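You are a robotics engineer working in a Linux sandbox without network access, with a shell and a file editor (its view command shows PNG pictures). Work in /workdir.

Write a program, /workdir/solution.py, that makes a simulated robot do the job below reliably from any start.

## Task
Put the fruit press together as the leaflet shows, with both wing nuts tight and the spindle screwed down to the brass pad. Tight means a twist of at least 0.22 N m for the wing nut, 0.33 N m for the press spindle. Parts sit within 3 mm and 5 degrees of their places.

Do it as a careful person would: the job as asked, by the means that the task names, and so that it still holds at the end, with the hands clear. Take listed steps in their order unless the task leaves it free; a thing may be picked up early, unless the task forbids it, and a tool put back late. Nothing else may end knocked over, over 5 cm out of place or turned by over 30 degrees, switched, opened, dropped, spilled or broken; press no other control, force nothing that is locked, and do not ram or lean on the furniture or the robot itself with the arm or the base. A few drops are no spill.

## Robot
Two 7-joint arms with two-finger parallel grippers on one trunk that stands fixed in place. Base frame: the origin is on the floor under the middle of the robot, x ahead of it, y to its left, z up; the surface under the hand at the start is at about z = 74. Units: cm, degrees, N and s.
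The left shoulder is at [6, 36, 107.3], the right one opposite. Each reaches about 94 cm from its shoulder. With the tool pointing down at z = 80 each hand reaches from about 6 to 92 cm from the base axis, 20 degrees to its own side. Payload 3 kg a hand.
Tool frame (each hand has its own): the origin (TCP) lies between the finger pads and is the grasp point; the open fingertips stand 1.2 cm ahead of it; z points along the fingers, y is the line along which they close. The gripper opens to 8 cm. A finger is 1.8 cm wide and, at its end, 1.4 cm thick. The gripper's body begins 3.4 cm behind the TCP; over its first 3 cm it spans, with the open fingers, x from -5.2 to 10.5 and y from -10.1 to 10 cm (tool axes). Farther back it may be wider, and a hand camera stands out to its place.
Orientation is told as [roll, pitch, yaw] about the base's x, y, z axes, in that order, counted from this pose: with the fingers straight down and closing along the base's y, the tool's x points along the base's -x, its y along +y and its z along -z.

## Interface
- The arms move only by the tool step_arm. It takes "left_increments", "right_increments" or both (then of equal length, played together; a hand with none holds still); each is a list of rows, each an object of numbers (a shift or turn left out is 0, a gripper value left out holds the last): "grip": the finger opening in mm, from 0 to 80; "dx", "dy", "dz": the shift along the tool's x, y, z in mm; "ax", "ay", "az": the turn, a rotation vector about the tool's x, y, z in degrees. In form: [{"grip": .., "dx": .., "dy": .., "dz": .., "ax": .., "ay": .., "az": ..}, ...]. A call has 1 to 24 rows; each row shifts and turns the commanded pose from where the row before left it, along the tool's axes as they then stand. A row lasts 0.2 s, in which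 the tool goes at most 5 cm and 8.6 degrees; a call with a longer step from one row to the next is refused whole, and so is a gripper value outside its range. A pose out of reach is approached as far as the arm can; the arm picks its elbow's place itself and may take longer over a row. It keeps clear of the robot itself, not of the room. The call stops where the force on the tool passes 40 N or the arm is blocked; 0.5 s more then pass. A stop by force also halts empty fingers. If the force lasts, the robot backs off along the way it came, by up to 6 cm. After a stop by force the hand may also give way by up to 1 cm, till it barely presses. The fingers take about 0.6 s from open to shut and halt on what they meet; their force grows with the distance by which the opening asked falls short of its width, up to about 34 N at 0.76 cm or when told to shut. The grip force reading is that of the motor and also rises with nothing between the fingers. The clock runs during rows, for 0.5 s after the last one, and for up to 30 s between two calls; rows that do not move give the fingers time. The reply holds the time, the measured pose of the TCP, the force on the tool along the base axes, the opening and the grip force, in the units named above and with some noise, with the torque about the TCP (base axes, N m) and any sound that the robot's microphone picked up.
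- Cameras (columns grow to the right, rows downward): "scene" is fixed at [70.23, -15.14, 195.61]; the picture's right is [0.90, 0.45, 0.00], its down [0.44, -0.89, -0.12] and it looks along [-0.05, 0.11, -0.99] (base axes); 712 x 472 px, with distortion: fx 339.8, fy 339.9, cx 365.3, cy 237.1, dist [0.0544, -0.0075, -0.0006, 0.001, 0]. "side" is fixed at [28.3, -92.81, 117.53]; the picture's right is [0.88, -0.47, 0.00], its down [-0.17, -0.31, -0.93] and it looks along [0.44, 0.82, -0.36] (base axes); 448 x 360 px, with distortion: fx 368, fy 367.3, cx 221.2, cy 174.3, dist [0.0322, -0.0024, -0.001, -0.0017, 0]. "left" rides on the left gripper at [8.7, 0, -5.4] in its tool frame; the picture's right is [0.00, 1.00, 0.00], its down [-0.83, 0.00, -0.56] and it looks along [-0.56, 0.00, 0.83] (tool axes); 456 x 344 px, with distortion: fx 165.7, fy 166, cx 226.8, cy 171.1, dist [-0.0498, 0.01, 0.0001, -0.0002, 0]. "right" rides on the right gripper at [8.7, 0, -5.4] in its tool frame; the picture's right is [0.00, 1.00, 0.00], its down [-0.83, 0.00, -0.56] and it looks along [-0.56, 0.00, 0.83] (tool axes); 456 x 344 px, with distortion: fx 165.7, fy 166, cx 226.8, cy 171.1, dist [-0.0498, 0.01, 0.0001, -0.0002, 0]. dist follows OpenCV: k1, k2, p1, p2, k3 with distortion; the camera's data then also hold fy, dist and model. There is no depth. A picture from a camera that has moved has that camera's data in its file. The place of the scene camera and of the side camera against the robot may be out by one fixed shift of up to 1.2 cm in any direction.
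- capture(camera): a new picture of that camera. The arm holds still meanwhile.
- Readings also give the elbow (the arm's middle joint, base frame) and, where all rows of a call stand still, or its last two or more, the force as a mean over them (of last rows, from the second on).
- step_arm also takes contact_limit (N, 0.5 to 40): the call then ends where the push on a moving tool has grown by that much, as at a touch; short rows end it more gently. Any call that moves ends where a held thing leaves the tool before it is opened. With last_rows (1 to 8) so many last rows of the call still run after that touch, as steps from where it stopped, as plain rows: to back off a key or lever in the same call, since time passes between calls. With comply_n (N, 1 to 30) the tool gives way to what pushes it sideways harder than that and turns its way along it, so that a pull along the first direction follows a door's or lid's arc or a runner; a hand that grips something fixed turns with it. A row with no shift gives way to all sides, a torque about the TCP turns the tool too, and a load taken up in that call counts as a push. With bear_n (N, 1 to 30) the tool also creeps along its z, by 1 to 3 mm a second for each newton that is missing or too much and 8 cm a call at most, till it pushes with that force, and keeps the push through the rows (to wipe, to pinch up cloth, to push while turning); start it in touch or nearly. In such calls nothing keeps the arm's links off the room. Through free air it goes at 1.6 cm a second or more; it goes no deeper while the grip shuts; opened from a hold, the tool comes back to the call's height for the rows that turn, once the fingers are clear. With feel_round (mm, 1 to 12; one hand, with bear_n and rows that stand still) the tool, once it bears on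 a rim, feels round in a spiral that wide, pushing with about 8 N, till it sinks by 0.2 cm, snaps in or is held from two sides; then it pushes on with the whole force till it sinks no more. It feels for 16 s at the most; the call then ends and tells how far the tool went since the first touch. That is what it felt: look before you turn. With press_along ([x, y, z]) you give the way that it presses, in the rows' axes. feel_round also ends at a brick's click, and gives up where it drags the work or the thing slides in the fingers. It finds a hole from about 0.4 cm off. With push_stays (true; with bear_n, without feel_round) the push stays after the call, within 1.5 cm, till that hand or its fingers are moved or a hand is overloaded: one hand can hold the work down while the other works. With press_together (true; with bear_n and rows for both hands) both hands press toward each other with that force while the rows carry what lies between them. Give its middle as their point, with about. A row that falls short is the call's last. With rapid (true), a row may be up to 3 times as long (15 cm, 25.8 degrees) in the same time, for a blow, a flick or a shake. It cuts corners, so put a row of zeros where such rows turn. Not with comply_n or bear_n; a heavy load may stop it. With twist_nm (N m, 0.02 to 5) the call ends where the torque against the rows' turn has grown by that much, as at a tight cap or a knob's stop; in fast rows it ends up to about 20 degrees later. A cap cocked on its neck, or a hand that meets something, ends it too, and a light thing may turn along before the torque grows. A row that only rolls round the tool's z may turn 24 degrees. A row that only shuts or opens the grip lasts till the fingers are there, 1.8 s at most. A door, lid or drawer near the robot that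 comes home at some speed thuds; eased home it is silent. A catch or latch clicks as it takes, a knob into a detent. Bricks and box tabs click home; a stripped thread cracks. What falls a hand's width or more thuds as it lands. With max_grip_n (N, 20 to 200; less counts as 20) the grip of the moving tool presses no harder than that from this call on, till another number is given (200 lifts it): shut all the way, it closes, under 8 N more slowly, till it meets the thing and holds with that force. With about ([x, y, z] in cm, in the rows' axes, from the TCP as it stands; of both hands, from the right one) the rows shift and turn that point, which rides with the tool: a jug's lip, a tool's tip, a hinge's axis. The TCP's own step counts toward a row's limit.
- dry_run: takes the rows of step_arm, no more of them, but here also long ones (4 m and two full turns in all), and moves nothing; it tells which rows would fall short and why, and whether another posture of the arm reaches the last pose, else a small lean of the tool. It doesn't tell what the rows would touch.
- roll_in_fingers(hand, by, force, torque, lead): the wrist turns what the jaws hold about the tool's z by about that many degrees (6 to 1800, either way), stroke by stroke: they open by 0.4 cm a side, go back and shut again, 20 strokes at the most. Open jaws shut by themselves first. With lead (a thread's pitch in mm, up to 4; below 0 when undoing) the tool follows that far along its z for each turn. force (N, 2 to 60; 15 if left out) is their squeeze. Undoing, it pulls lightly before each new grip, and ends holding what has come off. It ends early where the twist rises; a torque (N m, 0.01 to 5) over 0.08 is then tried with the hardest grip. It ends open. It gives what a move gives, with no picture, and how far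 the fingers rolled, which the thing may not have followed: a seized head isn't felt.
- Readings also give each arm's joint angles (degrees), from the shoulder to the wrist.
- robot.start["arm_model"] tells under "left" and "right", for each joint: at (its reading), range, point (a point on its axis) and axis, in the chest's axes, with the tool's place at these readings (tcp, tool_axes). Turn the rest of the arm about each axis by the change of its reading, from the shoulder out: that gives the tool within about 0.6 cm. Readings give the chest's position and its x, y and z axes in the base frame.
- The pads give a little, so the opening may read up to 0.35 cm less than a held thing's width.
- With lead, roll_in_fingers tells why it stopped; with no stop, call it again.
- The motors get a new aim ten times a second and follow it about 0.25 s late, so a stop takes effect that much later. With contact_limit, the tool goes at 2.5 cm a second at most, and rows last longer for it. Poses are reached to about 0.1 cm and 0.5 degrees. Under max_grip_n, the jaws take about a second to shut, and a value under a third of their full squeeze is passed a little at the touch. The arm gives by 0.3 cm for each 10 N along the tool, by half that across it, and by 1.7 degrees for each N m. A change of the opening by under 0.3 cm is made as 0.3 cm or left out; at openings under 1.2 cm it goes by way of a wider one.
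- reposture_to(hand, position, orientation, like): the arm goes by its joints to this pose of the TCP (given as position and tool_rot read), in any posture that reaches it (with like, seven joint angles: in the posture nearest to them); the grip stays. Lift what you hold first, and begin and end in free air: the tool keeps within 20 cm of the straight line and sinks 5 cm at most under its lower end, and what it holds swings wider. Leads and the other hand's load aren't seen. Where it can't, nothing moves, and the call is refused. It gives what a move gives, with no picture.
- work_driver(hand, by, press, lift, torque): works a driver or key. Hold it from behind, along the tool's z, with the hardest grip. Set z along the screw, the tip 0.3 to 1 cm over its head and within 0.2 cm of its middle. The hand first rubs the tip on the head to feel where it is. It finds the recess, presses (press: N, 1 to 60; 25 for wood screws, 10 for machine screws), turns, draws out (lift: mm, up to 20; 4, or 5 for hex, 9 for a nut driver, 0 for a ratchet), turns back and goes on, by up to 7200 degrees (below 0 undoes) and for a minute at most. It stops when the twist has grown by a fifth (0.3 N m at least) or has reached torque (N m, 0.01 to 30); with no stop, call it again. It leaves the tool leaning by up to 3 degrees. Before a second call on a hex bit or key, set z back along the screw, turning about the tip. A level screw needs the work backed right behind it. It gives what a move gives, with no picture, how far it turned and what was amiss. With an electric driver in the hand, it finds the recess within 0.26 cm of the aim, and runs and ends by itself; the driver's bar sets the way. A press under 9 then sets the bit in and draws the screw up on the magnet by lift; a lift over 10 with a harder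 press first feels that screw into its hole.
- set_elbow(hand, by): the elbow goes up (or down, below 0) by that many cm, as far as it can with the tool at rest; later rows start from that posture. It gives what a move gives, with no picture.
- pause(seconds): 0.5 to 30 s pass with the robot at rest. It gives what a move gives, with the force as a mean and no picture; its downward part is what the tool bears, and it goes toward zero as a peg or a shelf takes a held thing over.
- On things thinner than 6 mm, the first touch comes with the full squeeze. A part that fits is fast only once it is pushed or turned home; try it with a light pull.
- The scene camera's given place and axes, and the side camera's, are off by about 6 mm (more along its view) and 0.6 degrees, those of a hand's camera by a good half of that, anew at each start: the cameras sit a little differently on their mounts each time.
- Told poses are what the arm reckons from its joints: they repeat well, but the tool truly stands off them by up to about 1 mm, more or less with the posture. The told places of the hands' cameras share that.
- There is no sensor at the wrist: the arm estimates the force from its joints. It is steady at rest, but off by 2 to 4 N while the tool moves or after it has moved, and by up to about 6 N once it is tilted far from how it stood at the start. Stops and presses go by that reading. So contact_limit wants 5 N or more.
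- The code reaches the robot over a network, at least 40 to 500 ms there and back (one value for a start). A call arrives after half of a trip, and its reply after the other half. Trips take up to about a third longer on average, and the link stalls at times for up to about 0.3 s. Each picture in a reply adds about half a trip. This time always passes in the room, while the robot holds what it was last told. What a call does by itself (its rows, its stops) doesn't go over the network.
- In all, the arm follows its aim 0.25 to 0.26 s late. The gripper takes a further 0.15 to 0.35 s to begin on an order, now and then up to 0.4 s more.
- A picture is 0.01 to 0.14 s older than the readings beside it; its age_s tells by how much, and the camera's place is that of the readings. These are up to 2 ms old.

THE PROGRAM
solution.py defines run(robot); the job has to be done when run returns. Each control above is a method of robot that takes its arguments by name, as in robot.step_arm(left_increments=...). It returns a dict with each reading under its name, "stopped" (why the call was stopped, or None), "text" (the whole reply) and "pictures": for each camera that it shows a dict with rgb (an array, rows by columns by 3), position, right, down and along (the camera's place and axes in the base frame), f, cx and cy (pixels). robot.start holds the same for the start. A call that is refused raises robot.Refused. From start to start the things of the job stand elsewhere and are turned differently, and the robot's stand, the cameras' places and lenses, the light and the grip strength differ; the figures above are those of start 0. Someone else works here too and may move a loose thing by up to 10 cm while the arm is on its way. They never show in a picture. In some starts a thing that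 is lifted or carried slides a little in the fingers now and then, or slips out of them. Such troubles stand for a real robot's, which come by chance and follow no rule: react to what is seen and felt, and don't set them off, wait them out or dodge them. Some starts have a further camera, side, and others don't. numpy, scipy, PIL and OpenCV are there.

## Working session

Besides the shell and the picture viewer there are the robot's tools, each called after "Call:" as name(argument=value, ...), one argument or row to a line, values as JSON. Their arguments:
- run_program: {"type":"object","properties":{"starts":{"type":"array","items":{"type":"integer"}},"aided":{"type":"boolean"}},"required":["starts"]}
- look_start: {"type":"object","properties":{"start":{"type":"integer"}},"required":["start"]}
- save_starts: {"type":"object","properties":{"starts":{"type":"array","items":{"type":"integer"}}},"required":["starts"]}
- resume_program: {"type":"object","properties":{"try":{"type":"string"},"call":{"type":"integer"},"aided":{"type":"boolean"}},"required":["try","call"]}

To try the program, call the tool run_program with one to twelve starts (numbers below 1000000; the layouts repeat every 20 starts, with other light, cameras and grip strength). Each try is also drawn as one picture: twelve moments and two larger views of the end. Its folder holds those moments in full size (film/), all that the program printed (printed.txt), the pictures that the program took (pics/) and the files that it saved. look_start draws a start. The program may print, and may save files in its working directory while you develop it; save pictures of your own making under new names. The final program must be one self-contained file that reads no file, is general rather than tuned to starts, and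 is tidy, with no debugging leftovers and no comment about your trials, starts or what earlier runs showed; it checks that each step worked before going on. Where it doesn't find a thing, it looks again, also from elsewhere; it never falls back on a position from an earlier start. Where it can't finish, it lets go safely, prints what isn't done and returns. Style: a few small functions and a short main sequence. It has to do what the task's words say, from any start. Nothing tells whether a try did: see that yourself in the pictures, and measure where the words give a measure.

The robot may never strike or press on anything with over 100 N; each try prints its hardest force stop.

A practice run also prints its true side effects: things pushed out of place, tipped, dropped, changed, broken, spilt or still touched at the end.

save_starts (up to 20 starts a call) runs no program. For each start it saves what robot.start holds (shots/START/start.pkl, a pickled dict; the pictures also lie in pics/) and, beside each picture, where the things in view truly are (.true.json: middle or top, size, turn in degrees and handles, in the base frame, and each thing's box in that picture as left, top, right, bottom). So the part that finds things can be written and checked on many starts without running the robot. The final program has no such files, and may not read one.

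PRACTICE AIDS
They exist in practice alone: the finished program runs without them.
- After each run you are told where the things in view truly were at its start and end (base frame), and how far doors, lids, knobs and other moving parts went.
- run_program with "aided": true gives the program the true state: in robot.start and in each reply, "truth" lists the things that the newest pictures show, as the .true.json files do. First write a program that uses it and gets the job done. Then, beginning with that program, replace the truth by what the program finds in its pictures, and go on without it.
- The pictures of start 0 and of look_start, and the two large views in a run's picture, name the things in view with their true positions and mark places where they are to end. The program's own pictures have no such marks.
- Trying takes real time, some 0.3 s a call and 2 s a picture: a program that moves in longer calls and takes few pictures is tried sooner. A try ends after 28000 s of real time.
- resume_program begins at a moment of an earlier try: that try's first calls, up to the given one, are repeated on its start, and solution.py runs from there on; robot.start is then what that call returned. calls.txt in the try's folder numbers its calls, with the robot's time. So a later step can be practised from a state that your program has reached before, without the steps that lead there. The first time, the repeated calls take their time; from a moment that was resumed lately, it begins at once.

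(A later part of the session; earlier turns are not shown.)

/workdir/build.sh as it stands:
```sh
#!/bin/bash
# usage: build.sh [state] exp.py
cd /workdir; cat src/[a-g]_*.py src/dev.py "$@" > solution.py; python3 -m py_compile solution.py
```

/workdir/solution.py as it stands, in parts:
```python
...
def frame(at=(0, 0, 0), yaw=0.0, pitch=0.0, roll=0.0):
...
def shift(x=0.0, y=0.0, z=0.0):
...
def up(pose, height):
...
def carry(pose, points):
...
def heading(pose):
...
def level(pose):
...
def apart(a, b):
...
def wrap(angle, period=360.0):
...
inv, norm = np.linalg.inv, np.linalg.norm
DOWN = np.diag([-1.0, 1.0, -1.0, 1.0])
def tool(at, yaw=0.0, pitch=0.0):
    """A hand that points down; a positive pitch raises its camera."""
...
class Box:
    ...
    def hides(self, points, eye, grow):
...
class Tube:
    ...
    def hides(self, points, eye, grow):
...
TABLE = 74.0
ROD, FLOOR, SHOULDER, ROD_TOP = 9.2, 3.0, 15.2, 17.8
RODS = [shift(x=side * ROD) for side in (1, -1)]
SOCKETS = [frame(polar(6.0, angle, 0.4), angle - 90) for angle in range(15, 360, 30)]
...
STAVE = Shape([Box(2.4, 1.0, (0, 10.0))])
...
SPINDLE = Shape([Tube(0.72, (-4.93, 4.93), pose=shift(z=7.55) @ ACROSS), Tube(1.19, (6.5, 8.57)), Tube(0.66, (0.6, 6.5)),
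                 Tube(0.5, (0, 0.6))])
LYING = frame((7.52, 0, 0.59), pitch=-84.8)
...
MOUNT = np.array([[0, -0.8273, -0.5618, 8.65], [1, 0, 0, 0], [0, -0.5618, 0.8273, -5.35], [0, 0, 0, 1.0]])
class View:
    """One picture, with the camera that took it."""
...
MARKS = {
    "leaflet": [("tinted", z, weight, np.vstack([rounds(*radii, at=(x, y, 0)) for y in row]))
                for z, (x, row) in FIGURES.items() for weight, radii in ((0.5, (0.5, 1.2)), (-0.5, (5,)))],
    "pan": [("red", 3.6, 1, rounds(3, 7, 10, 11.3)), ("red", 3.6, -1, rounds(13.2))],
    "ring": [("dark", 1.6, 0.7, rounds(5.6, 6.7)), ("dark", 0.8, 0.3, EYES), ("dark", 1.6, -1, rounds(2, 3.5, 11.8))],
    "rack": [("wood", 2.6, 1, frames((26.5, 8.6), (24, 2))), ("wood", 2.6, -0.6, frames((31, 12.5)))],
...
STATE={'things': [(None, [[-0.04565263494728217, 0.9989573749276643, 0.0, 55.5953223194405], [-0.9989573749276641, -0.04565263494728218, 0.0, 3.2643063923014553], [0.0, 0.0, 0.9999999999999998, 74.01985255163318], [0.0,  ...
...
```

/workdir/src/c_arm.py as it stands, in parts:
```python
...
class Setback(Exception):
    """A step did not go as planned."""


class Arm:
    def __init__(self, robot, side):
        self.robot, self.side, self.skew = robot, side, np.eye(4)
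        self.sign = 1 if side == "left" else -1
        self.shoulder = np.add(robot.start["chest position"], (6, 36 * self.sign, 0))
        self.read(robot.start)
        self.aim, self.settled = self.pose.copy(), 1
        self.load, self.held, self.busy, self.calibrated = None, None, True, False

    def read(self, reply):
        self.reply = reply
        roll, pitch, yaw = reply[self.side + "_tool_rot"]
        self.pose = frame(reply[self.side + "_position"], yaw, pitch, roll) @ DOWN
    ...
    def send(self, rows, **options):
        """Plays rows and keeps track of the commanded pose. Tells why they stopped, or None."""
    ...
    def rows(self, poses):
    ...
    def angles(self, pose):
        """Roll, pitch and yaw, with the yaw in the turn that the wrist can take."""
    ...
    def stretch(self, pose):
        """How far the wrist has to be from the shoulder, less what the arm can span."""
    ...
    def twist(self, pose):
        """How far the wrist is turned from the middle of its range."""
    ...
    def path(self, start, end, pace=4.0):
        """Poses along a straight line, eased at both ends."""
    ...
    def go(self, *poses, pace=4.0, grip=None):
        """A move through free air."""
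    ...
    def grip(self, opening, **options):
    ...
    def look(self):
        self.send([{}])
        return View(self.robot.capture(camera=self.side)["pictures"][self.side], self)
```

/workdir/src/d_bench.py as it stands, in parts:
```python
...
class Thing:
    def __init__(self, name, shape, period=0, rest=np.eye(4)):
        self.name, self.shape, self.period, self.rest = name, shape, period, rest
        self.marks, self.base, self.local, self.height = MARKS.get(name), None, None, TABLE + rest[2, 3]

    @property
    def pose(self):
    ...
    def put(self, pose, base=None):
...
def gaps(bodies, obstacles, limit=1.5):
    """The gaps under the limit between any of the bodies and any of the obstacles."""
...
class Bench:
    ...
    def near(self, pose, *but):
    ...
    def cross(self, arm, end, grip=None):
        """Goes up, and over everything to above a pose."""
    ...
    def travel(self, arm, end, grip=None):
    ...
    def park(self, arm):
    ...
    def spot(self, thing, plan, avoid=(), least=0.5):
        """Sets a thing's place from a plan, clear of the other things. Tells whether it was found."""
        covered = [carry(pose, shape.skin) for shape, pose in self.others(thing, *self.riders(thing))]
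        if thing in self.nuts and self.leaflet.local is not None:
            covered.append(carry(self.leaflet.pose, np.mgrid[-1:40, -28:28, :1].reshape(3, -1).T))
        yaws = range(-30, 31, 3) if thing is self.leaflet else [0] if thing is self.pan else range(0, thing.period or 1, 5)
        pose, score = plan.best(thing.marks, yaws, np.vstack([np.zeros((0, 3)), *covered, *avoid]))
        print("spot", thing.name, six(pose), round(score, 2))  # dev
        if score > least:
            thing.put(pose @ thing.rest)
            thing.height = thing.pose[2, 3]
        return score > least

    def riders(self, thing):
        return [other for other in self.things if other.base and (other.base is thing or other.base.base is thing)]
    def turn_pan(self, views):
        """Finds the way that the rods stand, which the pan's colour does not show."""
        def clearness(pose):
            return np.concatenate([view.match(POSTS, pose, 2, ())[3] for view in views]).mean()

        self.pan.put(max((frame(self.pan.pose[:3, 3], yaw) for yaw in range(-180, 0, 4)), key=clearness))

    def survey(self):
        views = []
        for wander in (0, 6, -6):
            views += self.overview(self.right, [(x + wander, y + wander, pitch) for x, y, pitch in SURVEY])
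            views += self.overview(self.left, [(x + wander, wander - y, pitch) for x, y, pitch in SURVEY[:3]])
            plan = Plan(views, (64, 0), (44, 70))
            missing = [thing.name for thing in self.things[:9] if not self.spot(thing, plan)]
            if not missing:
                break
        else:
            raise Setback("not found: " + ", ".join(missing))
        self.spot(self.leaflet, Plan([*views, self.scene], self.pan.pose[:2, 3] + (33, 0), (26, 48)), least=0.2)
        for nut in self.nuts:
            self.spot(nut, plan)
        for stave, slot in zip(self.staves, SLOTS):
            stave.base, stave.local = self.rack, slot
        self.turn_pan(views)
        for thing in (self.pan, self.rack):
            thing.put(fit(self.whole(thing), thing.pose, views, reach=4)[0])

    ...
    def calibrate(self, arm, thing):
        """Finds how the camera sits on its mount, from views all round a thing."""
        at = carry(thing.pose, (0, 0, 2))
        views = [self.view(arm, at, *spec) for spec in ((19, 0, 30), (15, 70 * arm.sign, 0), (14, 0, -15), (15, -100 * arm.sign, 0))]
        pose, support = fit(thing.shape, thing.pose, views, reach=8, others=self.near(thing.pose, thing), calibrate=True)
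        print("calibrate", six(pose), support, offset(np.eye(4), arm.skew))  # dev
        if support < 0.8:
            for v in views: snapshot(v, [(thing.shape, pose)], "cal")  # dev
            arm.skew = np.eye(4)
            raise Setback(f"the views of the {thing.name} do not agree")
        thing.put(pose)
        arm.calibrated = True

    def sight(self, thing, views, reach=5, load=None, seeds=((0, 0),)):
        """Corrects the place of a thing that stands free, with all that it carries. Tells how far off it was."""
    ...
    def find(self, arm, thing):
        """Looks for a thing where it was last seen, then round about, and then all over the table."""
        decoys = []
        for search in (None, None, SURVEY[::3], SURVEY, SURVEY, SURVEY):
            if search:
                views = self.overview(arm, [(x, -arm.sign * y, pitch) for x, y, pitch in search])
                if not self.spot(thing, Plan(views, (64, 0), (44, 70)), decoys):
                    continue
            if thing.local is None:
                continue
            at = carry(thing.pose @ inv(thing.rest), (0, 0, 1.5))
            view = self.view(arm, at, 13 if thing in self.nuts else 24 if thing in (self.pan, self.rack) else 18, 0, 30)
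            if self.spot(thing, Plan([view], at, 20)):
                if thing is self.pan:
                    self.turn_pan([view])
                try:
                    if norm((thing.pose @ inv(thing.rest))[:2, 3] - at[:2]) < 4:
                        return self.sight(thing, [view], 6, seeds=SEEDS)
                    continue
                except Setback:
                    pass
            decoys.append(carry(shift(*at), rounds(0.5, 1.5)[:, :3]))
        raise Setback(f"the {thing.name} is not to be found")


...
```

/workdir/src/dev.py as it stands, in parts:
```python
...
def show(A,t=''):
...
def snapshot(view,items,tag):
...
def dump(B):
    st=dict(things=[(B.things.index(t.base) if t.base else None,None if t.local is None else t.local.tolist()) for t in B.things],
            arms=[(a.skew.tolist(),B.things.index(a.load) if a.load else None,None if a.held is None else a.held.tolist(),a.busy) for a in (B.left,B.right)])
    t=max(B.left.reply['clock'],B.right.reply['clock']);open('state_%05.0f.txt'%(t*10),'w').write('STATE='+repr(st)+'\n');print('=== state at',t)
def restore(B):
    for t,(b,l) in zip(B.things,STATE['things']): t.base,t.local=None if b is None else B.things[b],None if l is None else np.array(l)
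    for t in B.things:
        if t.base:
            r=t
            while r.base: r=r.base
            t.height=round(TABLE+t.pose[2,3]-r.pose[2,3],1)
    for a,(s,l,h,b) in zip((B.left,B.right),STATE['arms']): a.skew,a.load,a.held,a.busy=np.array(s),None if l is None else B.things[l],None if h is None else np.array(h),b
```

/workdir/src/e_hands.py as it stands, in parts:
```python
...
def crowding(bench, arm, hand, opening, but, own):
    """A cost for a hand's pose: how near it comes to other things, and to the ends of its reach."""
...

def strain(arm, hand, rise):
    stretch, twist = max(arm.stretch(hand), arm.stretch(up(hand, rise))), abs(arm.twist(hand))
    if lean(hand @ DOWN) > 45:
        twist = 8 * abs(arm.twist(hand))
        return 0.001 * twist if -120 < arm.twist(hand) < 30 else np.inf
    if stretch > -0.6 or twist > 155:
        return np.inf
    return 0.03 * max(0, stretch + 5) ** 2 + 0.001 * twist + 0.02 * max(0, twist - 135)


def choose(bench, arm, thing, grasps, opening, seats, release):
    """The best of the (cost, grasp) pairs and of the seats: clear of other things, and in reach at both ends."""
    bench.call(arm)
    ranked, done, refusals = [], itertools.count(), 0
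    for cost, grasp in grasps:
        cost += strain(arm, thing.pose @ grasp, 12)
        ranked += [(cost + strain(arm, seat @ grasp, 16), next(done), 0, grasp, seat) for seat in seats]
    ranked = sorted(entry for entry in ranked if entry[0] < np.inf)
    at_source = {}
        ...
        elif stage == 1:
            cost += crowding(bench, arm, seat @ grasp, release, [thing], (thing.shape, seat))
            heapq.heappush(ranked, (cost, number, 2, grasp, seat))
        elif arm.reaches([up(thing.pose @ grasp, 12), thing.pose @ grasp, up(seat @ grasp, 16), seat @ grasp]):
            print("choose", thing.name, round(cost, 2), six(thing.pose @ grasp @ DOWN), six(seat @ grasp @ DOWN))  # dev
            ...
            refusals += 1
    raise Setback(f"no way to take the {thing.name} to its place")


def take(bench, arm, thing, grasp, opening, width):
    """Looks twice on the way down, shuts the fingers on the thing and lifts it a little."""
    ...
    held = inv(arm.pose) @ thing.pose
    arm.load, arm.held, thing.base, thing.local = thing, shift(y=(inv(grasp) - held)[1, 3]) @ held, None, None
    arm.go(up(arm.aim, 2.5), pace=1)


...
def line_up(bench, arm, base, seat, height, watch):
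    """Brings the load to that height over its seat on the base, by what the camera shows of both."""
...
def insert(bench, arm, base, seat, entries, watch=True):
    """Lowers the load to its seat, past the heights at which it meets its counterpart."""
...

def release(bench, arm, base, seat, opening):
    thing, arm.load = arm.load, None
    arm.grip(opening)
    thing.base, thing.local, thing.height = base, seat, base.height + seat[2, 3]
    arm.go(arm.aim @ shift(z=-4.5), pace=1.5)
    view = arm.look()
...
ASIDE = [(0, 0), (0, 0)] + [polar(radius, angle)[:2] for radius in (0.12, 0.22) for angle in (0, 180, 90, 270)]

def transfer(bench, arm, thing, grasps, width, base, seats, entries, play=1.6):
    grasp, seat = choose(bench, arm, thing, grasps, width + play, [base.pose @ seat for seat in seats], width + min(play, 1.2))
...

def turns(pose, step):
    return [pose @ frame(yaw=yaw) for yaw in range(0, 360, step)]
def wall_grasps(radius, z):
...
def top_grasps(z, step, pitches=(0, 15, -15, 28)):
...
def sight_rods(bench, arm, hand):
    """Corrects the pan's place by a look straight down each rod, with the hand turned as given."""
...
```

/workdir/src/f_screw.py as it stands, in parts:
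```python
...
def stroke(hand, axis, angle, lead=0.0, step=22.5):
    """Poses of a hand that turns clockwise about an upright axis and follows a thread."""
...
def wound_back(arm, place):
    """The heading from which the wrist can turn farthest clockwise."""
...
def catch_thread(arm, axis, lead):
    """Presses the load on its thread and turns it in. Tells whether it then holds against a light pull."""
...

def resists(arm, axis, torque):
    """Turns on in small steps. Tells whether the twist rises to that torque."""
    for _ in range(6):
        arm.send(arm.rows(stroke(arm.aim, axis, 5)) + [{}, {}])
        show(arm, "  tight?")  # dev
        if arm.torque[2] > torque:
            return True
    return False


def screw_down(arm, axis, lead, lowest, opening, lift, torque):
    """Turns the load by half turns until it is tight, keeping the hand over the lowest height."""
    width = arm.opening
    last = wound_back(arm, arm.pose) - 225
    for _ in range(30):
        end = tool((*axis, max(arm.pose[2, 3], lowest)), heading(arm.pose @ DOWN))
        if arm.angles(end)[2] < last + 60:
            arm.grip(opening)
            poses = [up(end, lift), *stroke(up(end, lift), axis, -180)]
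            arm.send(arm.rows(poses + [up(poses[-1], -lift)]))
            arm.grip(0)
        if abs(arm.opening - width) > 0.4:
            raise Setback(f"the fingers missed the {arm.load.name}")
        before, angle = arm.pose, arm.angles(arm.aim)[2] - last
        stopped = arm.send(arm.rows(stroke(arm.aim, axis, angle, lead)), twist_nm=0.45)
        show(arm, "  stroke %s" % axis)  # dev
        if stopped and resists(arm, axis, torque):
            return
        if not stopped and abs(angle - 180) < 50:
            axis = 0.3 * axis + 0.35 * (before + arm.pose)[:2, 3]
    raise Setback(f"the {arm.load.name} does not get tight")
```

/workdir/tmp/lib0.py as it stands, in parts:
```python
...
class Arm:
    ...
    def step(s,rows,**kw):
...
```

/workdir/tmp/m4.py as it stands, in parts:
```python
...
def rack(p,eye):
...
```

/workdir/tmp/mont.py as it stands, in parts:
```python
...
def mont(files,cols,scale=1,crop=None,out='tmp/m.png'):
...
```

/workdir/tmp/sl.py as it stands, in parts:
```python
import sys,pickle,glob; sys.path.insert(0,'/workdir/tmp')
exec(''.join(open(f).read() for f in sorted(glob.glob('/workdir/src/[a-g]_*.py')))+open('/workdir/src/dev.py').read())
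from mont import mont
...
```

Call:
resume_program(
  try="runs/022_start16",
  call=802,
)

```text
start 16: the program ran to its end; ended at 1135 s after 62 calls; force stops 0; side effects: none; picture: runs/023_start16/film.png
truly, at the start (base frame, cm): press pan middle [54.5, 3.4, 82.9], turned -93.0 degrees; socket ring middle [60.3, 31.1, 75.0], turned -111.0 degrees; oak stave middle [33.5, 47.3, 79.6], turned -95.0 degrees; oak stave middle [33.1, 42.7, 79.6], turned -95.0 degrees; oak stave middle [32.7, 38.2, 79.6], turned -95.0 degrees; oak stave middle [32.2, 33.6, 79.6], turned -95.0 degrees; oak stave middle [31.8, 29.0, 79.6], turned -95.0 degrees; oak stave middle [31.4, 24.4, 79.6], turned -95.0 degrees; oak stave middle [39.5, 46.8, 79.6], turned -95.0 degrees; oak stave middle [39.1, 42.2, 79.6], turned -95.0 degrees; oak stave middle [38.6, 37.6, 79.6], turned -95.0 degrees; oak stave middle [38.2, 33.0, 79.6], turned -95.0 degrees; oak stave middle [37.8, 28.5, 79.6], turned -95.0 degrees; oak stave middle [37.4, 23.9, 79.6], turned -95.0 degrees; top hoop middle [60.9, -18.1, 74.7], turned -177.0 degrees; beech ram middle [56.1, -42.7, 79.4], turned 171.0 degrees
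truly, at the end (base frame, cm): press pan middle [54.3, 3.7, 82.9], turned -93.0 degrees; socket ring middle [55.5, 3.7, 78.0], turned -93.0 degrees; oak stave middle [57.3, 9.5, 82.4], turned -18.0 degrees; oak stave middle [61.3, 5.0, 82.4], turned -78.0 degrees; oak stave middle [59.5, -0.7, 82.4], turned -139.0 degrees; oak stave middle [53.6, -1.9, 82.4], turned 162.0 degrees; oak stave middle [49.6, 2.5, 82.4], turned -78.0 degrees; oak stave middle [51.4, 8.2, 82.4], turned -138.0 degrees; oak stave middle [59.9, 7.8, 82.4], turned -48.0 degrees; oak stave middle [61.1, 1.9, 82.4], turned -108.0 degrees; oak stave middle [56.7, -2.1, 82.4], turned 12.0 degrees; oak stave middle [51.0, -0.2, 82.4], turned -48.0 degrees; oak stave middle [49.8, 5.6, 82.4], turned -108.0 degrees; oak stave middle [54.2, 9.6, 82.4], turned -168.0 degrees; top hoop middle [55.5, 3.8, 86.9], turned -152.0 degrees; beech ram middle [55.5, 3.9, 82.4], turned 168.0 degrees
ck [ 0.01 -0.08 -0.    0.    0.    0.62] 0.71
  sight block [-0.04  0.02  0.01  0.    0.   -0.15] 0.76
  shut t=1049.7 [ 35.47 -40.54  82.49  -0.2    0.   121.3 ] F [-1.7  1.   0.3] T [-0.08  0.01 -0.05] open 2.34 25.8  
  held [-0.02  0.04 -0.01 -0.    0.11 -0.31] 0.73 [-0.06  0.04 -0.05 -0.1   1.69 -0.58] 0.8
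  sight bar [ 0.42  0.25 -0.01  0.    0.   -0.39] 0.91
    [s000]
  miss [-0.5   0.13  0.   -0.11 -0.1   0.74]
  held [ 0.05  0.01 -0.01  0.    0.1  -0.16] 0.81 [ 0.01  0.01 -0.05 -0.01  1.56 -0.26] 0.78
  sight bar [-0.02 -0.03 -0.    0.    0.   -0.01] 0.92
    [s001]
  miss [ 0.05  0.01 -0.08 -0.22 -0.1   0.4 ]
=== state at 1062.0
  STOP t=1063.9 [  55.5     3.65   98.22    0.     -0.2  -137.7 ] F [ 4.   0.2 -2.9] T [-0.08 -0.02 -0.03] open 2.34 25.9 stopped in row 7 (right hand): the force on the tool changed 
tip over bar top -0.367804170714797
  turned in t=1068.8 [ 55.5    3.63  97.9   -0.    -0.3  -47.3 ] F [ 4.6 -3.   3.4] T [-0.23  0.04 -0.04] open 2.34 25.7  
  pulled t=1069.5 [ 55.5    3.62  97.9   -0.    -0.3  -47.3 ] F [ 5.4  2.5 -9.2] T [-0.14 -0.14 -0.13] open 2.34 25.6  
True
=== state at 1071.0
  stroke [55.4   3.68] t=1078.1 [55.7   3.65 97.71  0.1  -0.3  -1.  ] F [11.   2.7 -3.2] T [-0.24 -0.34  0.01] open 2.34 25.7  
  stroke [55.49  3.71] t=1086.4 [55.67  3.63 97.48  0.1   0.   -1.6 ] F [ 6.4 -1.2 -2.8] T [-0.17  0.13  0.09] open 2.34 26.7  
  stroke [55.5   3.66] t=1094.4 [55.64  3.63 97.28 -0.   -0.2  -1.4 ] F [ 7.  -0.4 -1.7] T [-0.02 -0.07  0.11] open 2.34 26.0  
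  stroke [55.5   3.64] t=1102.2 [55.66  3.64 97.12  0.1  -0.3  -1.6 ] F [6.2 1.9 0.9] T [-0.37 -0.22  0.09] open 2.34 26.0  
  stroke [55.51  3.64] t=1110.2 [55.58  3.66 97.03  0.1   0.   -1.4 ] F [ 3.4 -2.1 -1.5] T [-0.1  -0.08 -0.04] open 2.34 25.6  
  stroke [55.51  3.65] t=1118.3 [55.59  3.63 96.99  0.1  -0.1  -1.7 ] F [ 4.1 -1.6 -0.8] T [0.03 0.02 0.13] open 2.3 25.9  
  STOP t=1126.5 [55.53  3.65 97.05  0.1  -0.1  20.7 ] F [ 0.3 -2.7 -0.7] T [-0.11  0.06  0.14] open 2.3 26.4 stopped in row 8 (right hand): the torque grew by the amount 
  stroke [55.5   3.64] t=1126.5 [55.53  3.65 97.05  0.1  -0.1  20.7 ] F [ 0.3 -2.7 -0.7] T [-0.11  0.06  0.14] open 2.3 26.4 stopped in row 8 (right hand): the torque grew by the amount 
  tight? t=1127.7 [55.52  3.65 97.05  0.1  -0.1  17.2 ] F [ 0.7 -0.6 -1.6] T [-0.09  0.02  1.08] open 2.35 25.8  
tip over bar top -1.5376715377267147
[ 55.41   3.63  88.67   0.     0.   -75.77] 0.4639175257731959
    [s002]
=== state at 1135.0
```

```bash
cd /workdir && ls runs/023_start16/film | tail -3; python3 - <<'EOF'
import sys,glob,cv2;sys.path.insert(0,'tmp')
from mont import mont
ims=[cv2.imread(f)[60:600,180:720] for f in sorted(glob.glob('runs/023_start16/s00[12]*.jpg'))]
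ims.append(cv2.imread('runs/023_start16/film.png')[600:1000,0:540])
mont(ims,3,scale=.8,out='tmp/a.png')
EOF
```

```text
09_1094s.png
10_1135s.png
11_1135s.png
```

View /workdir/tmp/a.png

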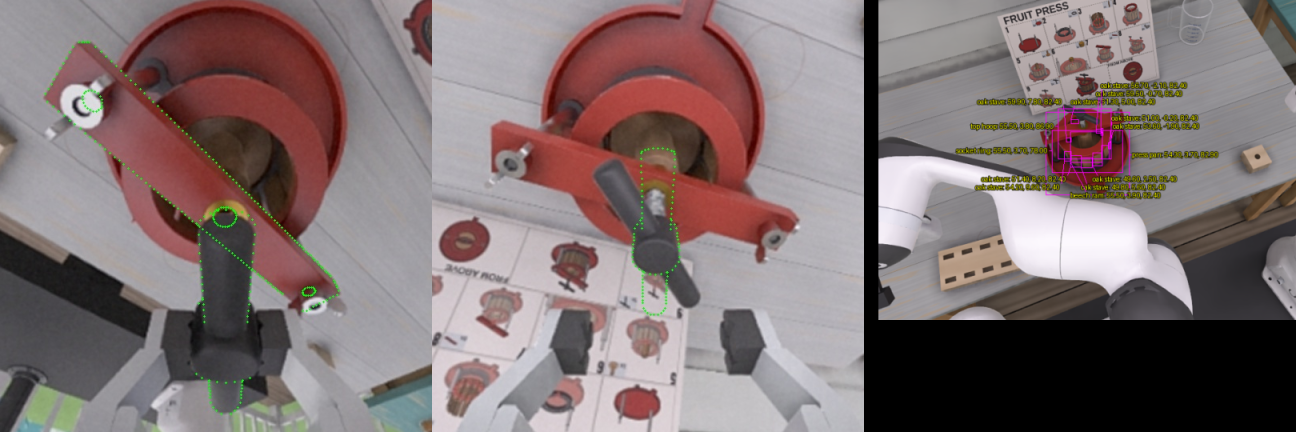

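```bash
cd /workdir && python3 - <<'EOF'
s=open('src/c_arm.py').read()
s=s.replace('''    """A step did not go as planned."""

''','''    """A step did not go as planned."""


class NoWay(Setback):
    """An arm cannot take a thing from where it is to where it should go."""

''',1).replace("\n\n\n\nclass Arm","\n\n\nclass Arm")
open('src/c_arm.py','w').write(s)

s=open('src/d_bench.py').read()
s=s.replace('''        self.marks, self.base, self.local, self.height = MARKS.get(name), None, None, TABLE + rest[2, 3]
''','''        self.marks, self.base, self.local, self.height = MARKS.get(name), None, None, TABLE + rest[2, 3]
        self.depth, self.sure = 0, False
''')
s=s.replace('''        if score > least:
            thing.put(pose @ thing.rest)
''','''        if score > least:
            if thing.local is not None and thing.period < 360:
                turn = 0 if len(yaws) == 1 else wrap(heading(pose) - heading(thing.pose), thing.period or 360)
                pose = frame(pose[:3, 3], heading(thing.pose) + turn)
            thing.put(pose @ thing.rest)
''')
s=s.replace('''        self.pan.put(max((frame(self.pan.pose[:3, 3], yaw) for yaw in range(-180, 0, 4)), key=clearness))''',
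'''        self.pan.put(max((self.pan.pose @ frame(yaw=yaw) for yaw in range(-88, 92, 4)), key=clearness))''')
s=s.replace("stave.base, stave.local = self.rack, slot","stave.base, stave.local, stave.depth = self.rack, slot, 2.0")
s=s.replace("if support < 0.8:","if support < 0.65:")
s=s.replace('''        decoys = []
        for search in''','''        while thing.base:
            thing = thing.base
        if thing.sure:
            return
        decoys = []
        for search in''')
s=s.replace('''                        return self.sight(thing, [view], 6, seeds=SEEDS)
''','''                        self.sight(thing, [view], 6, seeds=SEEDS)
                        thing.sure = True
                        return
''')
s=s.replace('''

SEEDS = ''','''
    def free_places(self, thing):
        """Places for a thing on the table, between the block and the rack, with room all round."""
        a, b = self.block.pose[:3, 3], self.rack.pose[:3, 3]
        places = [frame((*(a + part * (b - a))[:2] + (ahead, 0), TABLE), yaw) @ thing.rest
                  for part in np.arange(0.15, 0.7, 0.05) for ahead in (-1, 3, 7, 11) for yaw in range(0, 360, 45)]
        return [place for place in places if gaps([(thing.shape, place)], self.near(place, thing), 2.5).min() >= 2.5]


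SEEDS = ''')
open('src/d_bench.py','w').write(s)

s=open('src/e_hands.py').read()
s=s.replace('raise Setback(f"no way to take','raise NoWay(f"no way to take')
s=s.replace('''            cost += crowding(bench, arm, seat @ grasp, release, [thing], (thing.shape, seat))
''','''            cost += crowding(bench, arm, seat @ grasp, release, [thing], (thing.shape, seat))
            cost += 0.5 * hidden(bench, thing, up(seat, 2), seat @ grasp)
''')
s=s.replace('''def strain(''','''def hidden(bench, thing, pose, hand):
    """Whether a stave stands between the hand's camera and the foot of a thing."""
    eye, foot = up(hand @ MOUNT, 2)[:3, 3], carry(pose, [(0, 0, 0.5)])
    return any(shape.hides(carry(inv(place), foot), carry(inv(place), eye), 0.3)[0]
               for shape, place in bench.near(pose, thing) if shape is STAVE is thing.shape)


def strain(''')
s=s.replace('''    arm.load, arm.held, thing.base, thing.local = thing, shift(y=(inv(grasp) - held)[1, 3]) @ held, None, None
    arm.go(up(arm.aim, 2.5), pace=1)
''','''    arm.load, arm.held, arm.source = thing, shift(y=(inv(grasp) - held)[1, 3]) @ held, (thing.base, thing.local)
    thing.base, thing.local = None, None
    arm.go(up(arm.aim, max(2.5, thing.depth + 1)), pace=1)
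''')
a=s.index("def transfer(");b=s.index("def turns(")
s=s[:a]+'''def set_down(bench, arm, place):
    """Puts the load on the table."""
    thing = arm.load
    bench.travel(arm, up(place, 1) @ inv(arm.held))
    arm.move(up(place, -0.2) @ inv(arm.held), pace=0.3, contact_limit=6)
    arm.load, thing.local, thing.height, thing.depth, thing.sure = None, place, place[2, 3], 0, False
    arm.grip(arm.opening + 1.6)
    arm.go(arm.aim @ shift(z=-4.5), pace=1.5)


def fetch(bench, arm, thing, grasps, width, base, seats, play=1.6):
    """Takes a thing by a grasp that suits one of the seats on the base, and tells which."""
    bench.find(arm, base)
    bench.find(arm, thing)
    grasp, seat = choose(bench, arm, thing, grasps, width + play, [base.pose @ seat for seat in seats], width + 1.2)
    seat = inv(base.pose) @ seat
    take(bench, arm, thing, grasp, width + play, width)
    return seat


def transfer(bench, arm, thing, grasps, width, base, seats, entries, play=1.6):
    seat = fetch(bench, arm, thing, grasps, width, base, seats, play)
    insert(bench, arm, base, seat, entries)
    release(bench, arm, base, seat, entries[0])


def move_aside(bench, arm, thing, grasps, width, suits):
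    """Moves a thing to a free place on the table that suits the next step."""
    grasp, place = choose(bench, arm, thing, grasps, width + 1.6, [*filter(suits, bench.free_places(thing))], width + 1.6)
    take(bench, arm, thing, grasp, width + 1.6, width)
    set_down(bench, arm, place)


'''+s[b:]
s=s.replace('''def release(bench, arm, base, seat, opening):
    thing, arm.load = arm.load, None
    arm.grip(opening)
    thing.base, thing.local, thing.height = base, seat, base.height + seat[2, 3]
''','''def release(bench, arm, base, seat, depth, play=1.25):
    thing, arm.load = arm.load, None
    thing.base, thing.local, thing.height, thing.depth = base, seat, base.height + seat[2, 3], depth
    arm.grip(arm.opening + play)
''')
open('src/e_hands.py','w').write(s)

s=open('src/f_screw.py').read()
a=s.index("def resists");
s=s[:a]+'''def resists(arm, axis, torque):
    """Turns on in small steps. Tells whether the twist rises to that torque."""
    for _ in range(14):
        arm.send(arm.rows(stroke(arm.aim, axis, 2.5)) + [{}, {}])
        show(arm, "  tight?")  # dev
        if arm.torque[2] > torque:
            return True
    return False


def screw_down(arm, axis, lead, lowest, lift):
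    """Turns the load by half turns until it is tight, keeping the hand over the lowest height. Tells the turns made."""
    width, last, turned = arm.opening, wound_back(arm, arm.pose) - 225, 0
    for _ in range(30):
        end = tool((*axis, max(arm.aim[2, 3], lowest)), heading(arm.pose @ DOWN))
        if arm.angles(end)[2] < last + 60:
            arm.grip(5.2)
            poses = [up(end, lift), *stroke(up(end, lift), axis, -180)]
            arm.send(arm.rows(poses + [up(poses[-1], -lift)]))
            arm.grip(0)
        if abs(arm.opening - width) > 0.4:
            raise Setback(f"the fingers missed the {arm.load.name}")
        before, angle = arm.pose, arm.angles(arm.aim)[2] - last
        stopped = arm.send(arm.rows(stroke(arm.aim, axis, angle, lead, 11)), twist_nm=0.45)
        turned += (arm.angles(before)[2] - arm.angles(arm.pose)[2]) / 360
        show(arm, "  stroke %s %.2f" % (axis, turned))  # dev
        if stopped and resists(arm, axis, 0.65):
            return turned
        if not stopped and abs(angle - 180) < 50:
            axis = 0.3 * axis + 0.35 * (before + arm.pose)[:2, 3]
    raise Setback(f"the {arm.load.name} does not get tight")


def fasten(bench, arm, top, lead, travel, lift):
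    """Screws the load down by that travel, on the thread that begins at a place on the crossbar."""
    bar = bench.bar
    seat = top @ frame(yaw=wound_back(arm, bar.pose @ top) - heading(bar.pose @ top @ inv(arm.held) @ DOWN))
    bench.cross(arm, up(bar.pose @ seat, 1) @ inv(arm.held))
    for aside in ASIDE:
        line_up(bench, arm, bar, seat, 0.9, True)
        goal = shift(*aside) @ bar.pose @ seat
        arm.go(up(goal, 0.6) @ inv(arm.held))
        touched = arm.move(up(goal, -0.6) @ inv(arm.held), pace=0.15, contact_limit=6)
        print("  touch at", (arm.pose @ arm.held - goal)[2, 3])  # dev
        if touched and catch_thread(arm, goal[:2, 3], lead):
            break
    else:
        raise Setback(f"the {arm.load.name} does not catch its thread")
    arm.source = None
    turned = screw_down(arm, goal[:2, 3], lead, (goal @ inv(arm.held))[2, 3] - travel + 0.1, lift)
    release(bench, arm, bar, inv(bar.pose) @ up(level(arm.pose @ arm.held), goal[2, 3] - travel - (arm.pose @ arm.held)[2, 3]), 0, 3.2)
    return turned + 0.75 > 0.7 * travel / lead
'''
open('src/f_screw.py','w').write(s)
EOF
cat > src/g_job.py <<'EOF'


# ---------------------------------------------------------------- the job

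def calibrate(bench, arm, thing):
    bench.find(arm, thing)
    bench.calibrate(arm, thing)


def seat_ring(bench):
    transfer(bench, bench.left, bench.ring, wall_grasps(6.15, 1.5), 2.2, bench.pan, turns(shift(z=FLOOR), 180),
             [ROD_TOP - FLOOR, SHOULDER - FLOOR], 2.2)


def seat_stave(bench, stave):
    """Fills the free socket farthest from the left arm; one beyond its reach by way of the right arm."""
    def move(arm, sockets):
        transfer(bench, arm, stave, top_grasps(9.6, 180), 1.0, ring, [seat for socket in sockets for seat in turns(socket, 180)], [1.6])

    ring, left, right = bench.ring, bench.left, bench.right
    taken = [other.local for other in bench.riders(ring) if other is not stave]
    free = [socket for socket in SOCKETS if all(apart(socket, place) > 1.5 for place in taken)]
    goal = max(free, key=lambda socket: apart(ring.pose @ socket, shift(*left.shoulder)))
    try:
        move(left, [goal])
    except NoWay:
        if stave.base is not ring:
            move(left, [socket for socket in free if right.stretch(ring.pose @ socket @ tool((0, 0, 20))) < -4])
        move(right, [goal])


def seat_hoop(bench):
    transfer(bench, bench.right, bench.hoop, wall_grasps(6.1, 1.45), 2.1, bench.ring, turns(shift(z=9.4), 15), [1.0], 2.2)


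def seat_ram(bench):
    transfer(bench, bench.right, bench.ram, top_grasps(10.1, 15), 3.8, bench.ring, turns(shift(), 15), [10.9, 2.0])


def seat_pad(bench):
    transfer(bench, bench.right, bench.pad, top_grasps(2.2, 15, (0,)), 2.35, bench.ram, turns(shift(z=10.1), 15), [0.7])


def seat_bar(bench):
    arm, pan, bar = bench.right, bench.pan, bench.bar
    bench.find(arm, pan)
    bench.find(arm, bar)
    grasp, seat = choose(bench, arm, bar, top_grasps(1.5, 180, (0,)), 5.2, turns(up(pan.pose, SHOULDER), 180), 4.4)
    hand, seat = seat @ grasp, inv(pan.pose) @ seat
    sight_rods(bench, arm, hand)
    take(bench, arm, bar, grasp, 5.2, 3.2)
    insert(bench, arm, pan, seat, [ROD_TOP - SHOULDER], watch=False)
    release(bench, arm, pan, seat, ROD_TOP - SHOULDER)


def fasten_nut(bench, nut, rod):
    """Screws a nut on with the arm that reaches its rod; the other arm first brings it into reach if need be."""
    top, grasps = rod @ shift(z=ROD_TOP - SHOULDER), top_grasps(1.5, 180, (0,))
    arm, other = bench.right, bench.left
    bench.find(arm, nut)
    if arm.stretch(bench.bar.pose @ top @ tool((0, 0, 4))) > -1.5:
        arm, other = other, arm
    if arm.stretch(nut.pose @ tool((0, 0, 1.5))) > -1.5:
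        move_aside(bench, other, nut, grasps, 1.7, lambda place: arm.stretch(place @ tool((0, 0, 1.5))) < -4)
    fetch(bench, arm, nut, grasps, 1.7, bench.bar, turns(top, 45), 1.9)
    fasten(bench, arm, top, 0.15, 1.0, 0)


def stand_spindle(bench):
    """Takes the lying spindle by its shaft and stands it in the block."""
    arm, spindle, block = bench.right, bench.spindle, bench.block
    grasps = [(cost, inv(LYING) @ tool((2.7, 0, 1.6), 0, pitch)) for cost, pitch in ((0, -20), (0.3, -10))]
    try:
        seat = fetch(bench, arm, spindle, grasps, 1.3, block, turns(shift(z=0.6), 15))
    except NoWay:
        others = [(0.1 * abs(y), inv(LYING) @ tool((x, y, 1.5), yaw + turn))
                  for x, y, yaw in ((2.7, 0, 0), (0, 2.4, 90), (0, -2.4, 90), (0, 3.6, 90), (0, -3.6, 90)) for turn in (0, 180)]
        move_aside(bench, arm, spindle, others, 1.35, lambda place: abs(arm.twist(place @ grasps[0][1])) < 60
                   and crowding(bench, arm, place @ grasps[0][1], 2.9, [spindle], (SPINDLE, place)) < 1)
        seat = fetch(bench, arm, spindle, grasps, 1.3, block, turns(shift(z=0.6), 15))
    bench.travel(arm, up(block.pose @ seat, 3) @ inv(arm.held) @ shift(z=-7))
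    bench.sight(block, [arm.look()], 6, (SPINDLE, arm.pose @ arm.held))
    insert(bench, arm, block, seat, [3.0], watch=False)
    release(bench, arm, block, seat, 3.0)


def fasten_spindle(bench):
    if bench.spindle.base is not bench.block:
        stand_spindle(bench)
    top = shift(z=1.2)
    fetch(bench, bench.right, bench.spindle, [(0, tool((0, 0, 7.9), yaw)) for yaw in (90, 270)], 2.35, bench.bar, turns(top, 45), 2.0)
    fasten(bench, bench.right, top, 0.4, 1.7, 2.0)


def recover(bench):
    """Puts back what a hand still holds, and takes no place for granted any more."""
    for arm in (bench.left, bench.right):
        if arm.busy:
            snapshot(arm.look() if not arm.load or arm.opening > 0.3 else View(arm.robot.capture(camera=arm.side)["pictures"][arm.side], arm), [], "setback")  # dev
        if arm.load and (arm.opening < 0.3 or not arm.source):
            raise Lost(f"the {arm.load.name} is lost")
        if arm.busy:
            arm.move(up(arm.aim, 3), pace=1, grip=None if arm.load else min(8, arm.opening + 2))
        if arm.load:
            base, local = arm.source
            if base:
                insert(bench, arm, base, local, [arm.load.depth], watch=base is not bench.block)
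                release(bench, arm, base, local, arm.load.depth)
            else:
                set_down(bench, arm, local)
    for thing in bench.things:
        thing.sure = False


class Lost(Exception):
    pass


def insist(bench, step, *args):
    print("#####", step.__name__); bench.left.send([{}]); dump(bench)  # dev
    for _ in range(4):
        try:
            return step(bench, *args)
        except Setback as setback:
            print("Setback:", setback)
            recover(bench)
    raise Lost("too many setbacks")


def steps(bench):
    yield "the survey", Bench.survey
    yield "the right camera's check", calibrate, bench.right, bench.bar
    yield "the left camera's check", calibrate, bench.left, bench.ring
    yield "the ring", seat_ring
    for stave in sorted(bench.staves, key=lambda stave: stave.pose[1, 3]):
        yield "the staves", seat_stave, stave
    yield "the hoop", seat_hoop
    yield "the ram", seat_ram
    yield "the pad", seat_pad
    yield "the crossbar", seat_bar
    nuts = sorted(bench.nuts, key=lambda nut: np.inf if nut.local is None else nut.pose[1, 3] - nut.pose[0, 3])
    for nut, rod in zip(nuts, sorted(RODS, key=lambda rod: (bench.bar.pose @ rod)[1, 3])):
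        yield "the wing nuts", fasten_nut, nut, rod
    yield "the spindle", fasten_spindle


def run(robot):
    bench = Bench(robot)
    for name, *step in steps(bench):
        try:
            insist(bench, *step)
        except (Lost, Setback) as trouble:
            print(f"Not done: {name} and all that follows ({trouble}).")
            return
    bench.park(bench.right)
    print("The press is together.")
EOF
sed -i 's/self.load, self.held, self.busy, self.calibrated = None, None, True, False/self.load, self.held, self.source, self.busy = None, None, None, True/' src/c_arm.py
sed -i '/arm.calibrated = True/d' src/d_bench.py
python3 - <<'EOF'
s=open('/workdir/src/dev.py').read()
s=s.replace("None if t.local is None else t.local.tolist()) for t in B.things]","None if t.local is None else t.local.tolist()) for t in B.things],extra=[(float(t.height),t.depth,t.sure) for t in B.things]")
s=s.replace("    for a,(s,l,h,b) in zip","    for t,e in zip(B.things,STATE.get('extra',[])): t.height,t.depth,t.sure=e\n    for a,(s,l,h,b) in zip")
open('/workdir/src/dev.py','w').write(s)
EOF
./build.sh; python3 -m pyflakes solution.py 2>/dev/null | head; nproc
```

```text
2
```

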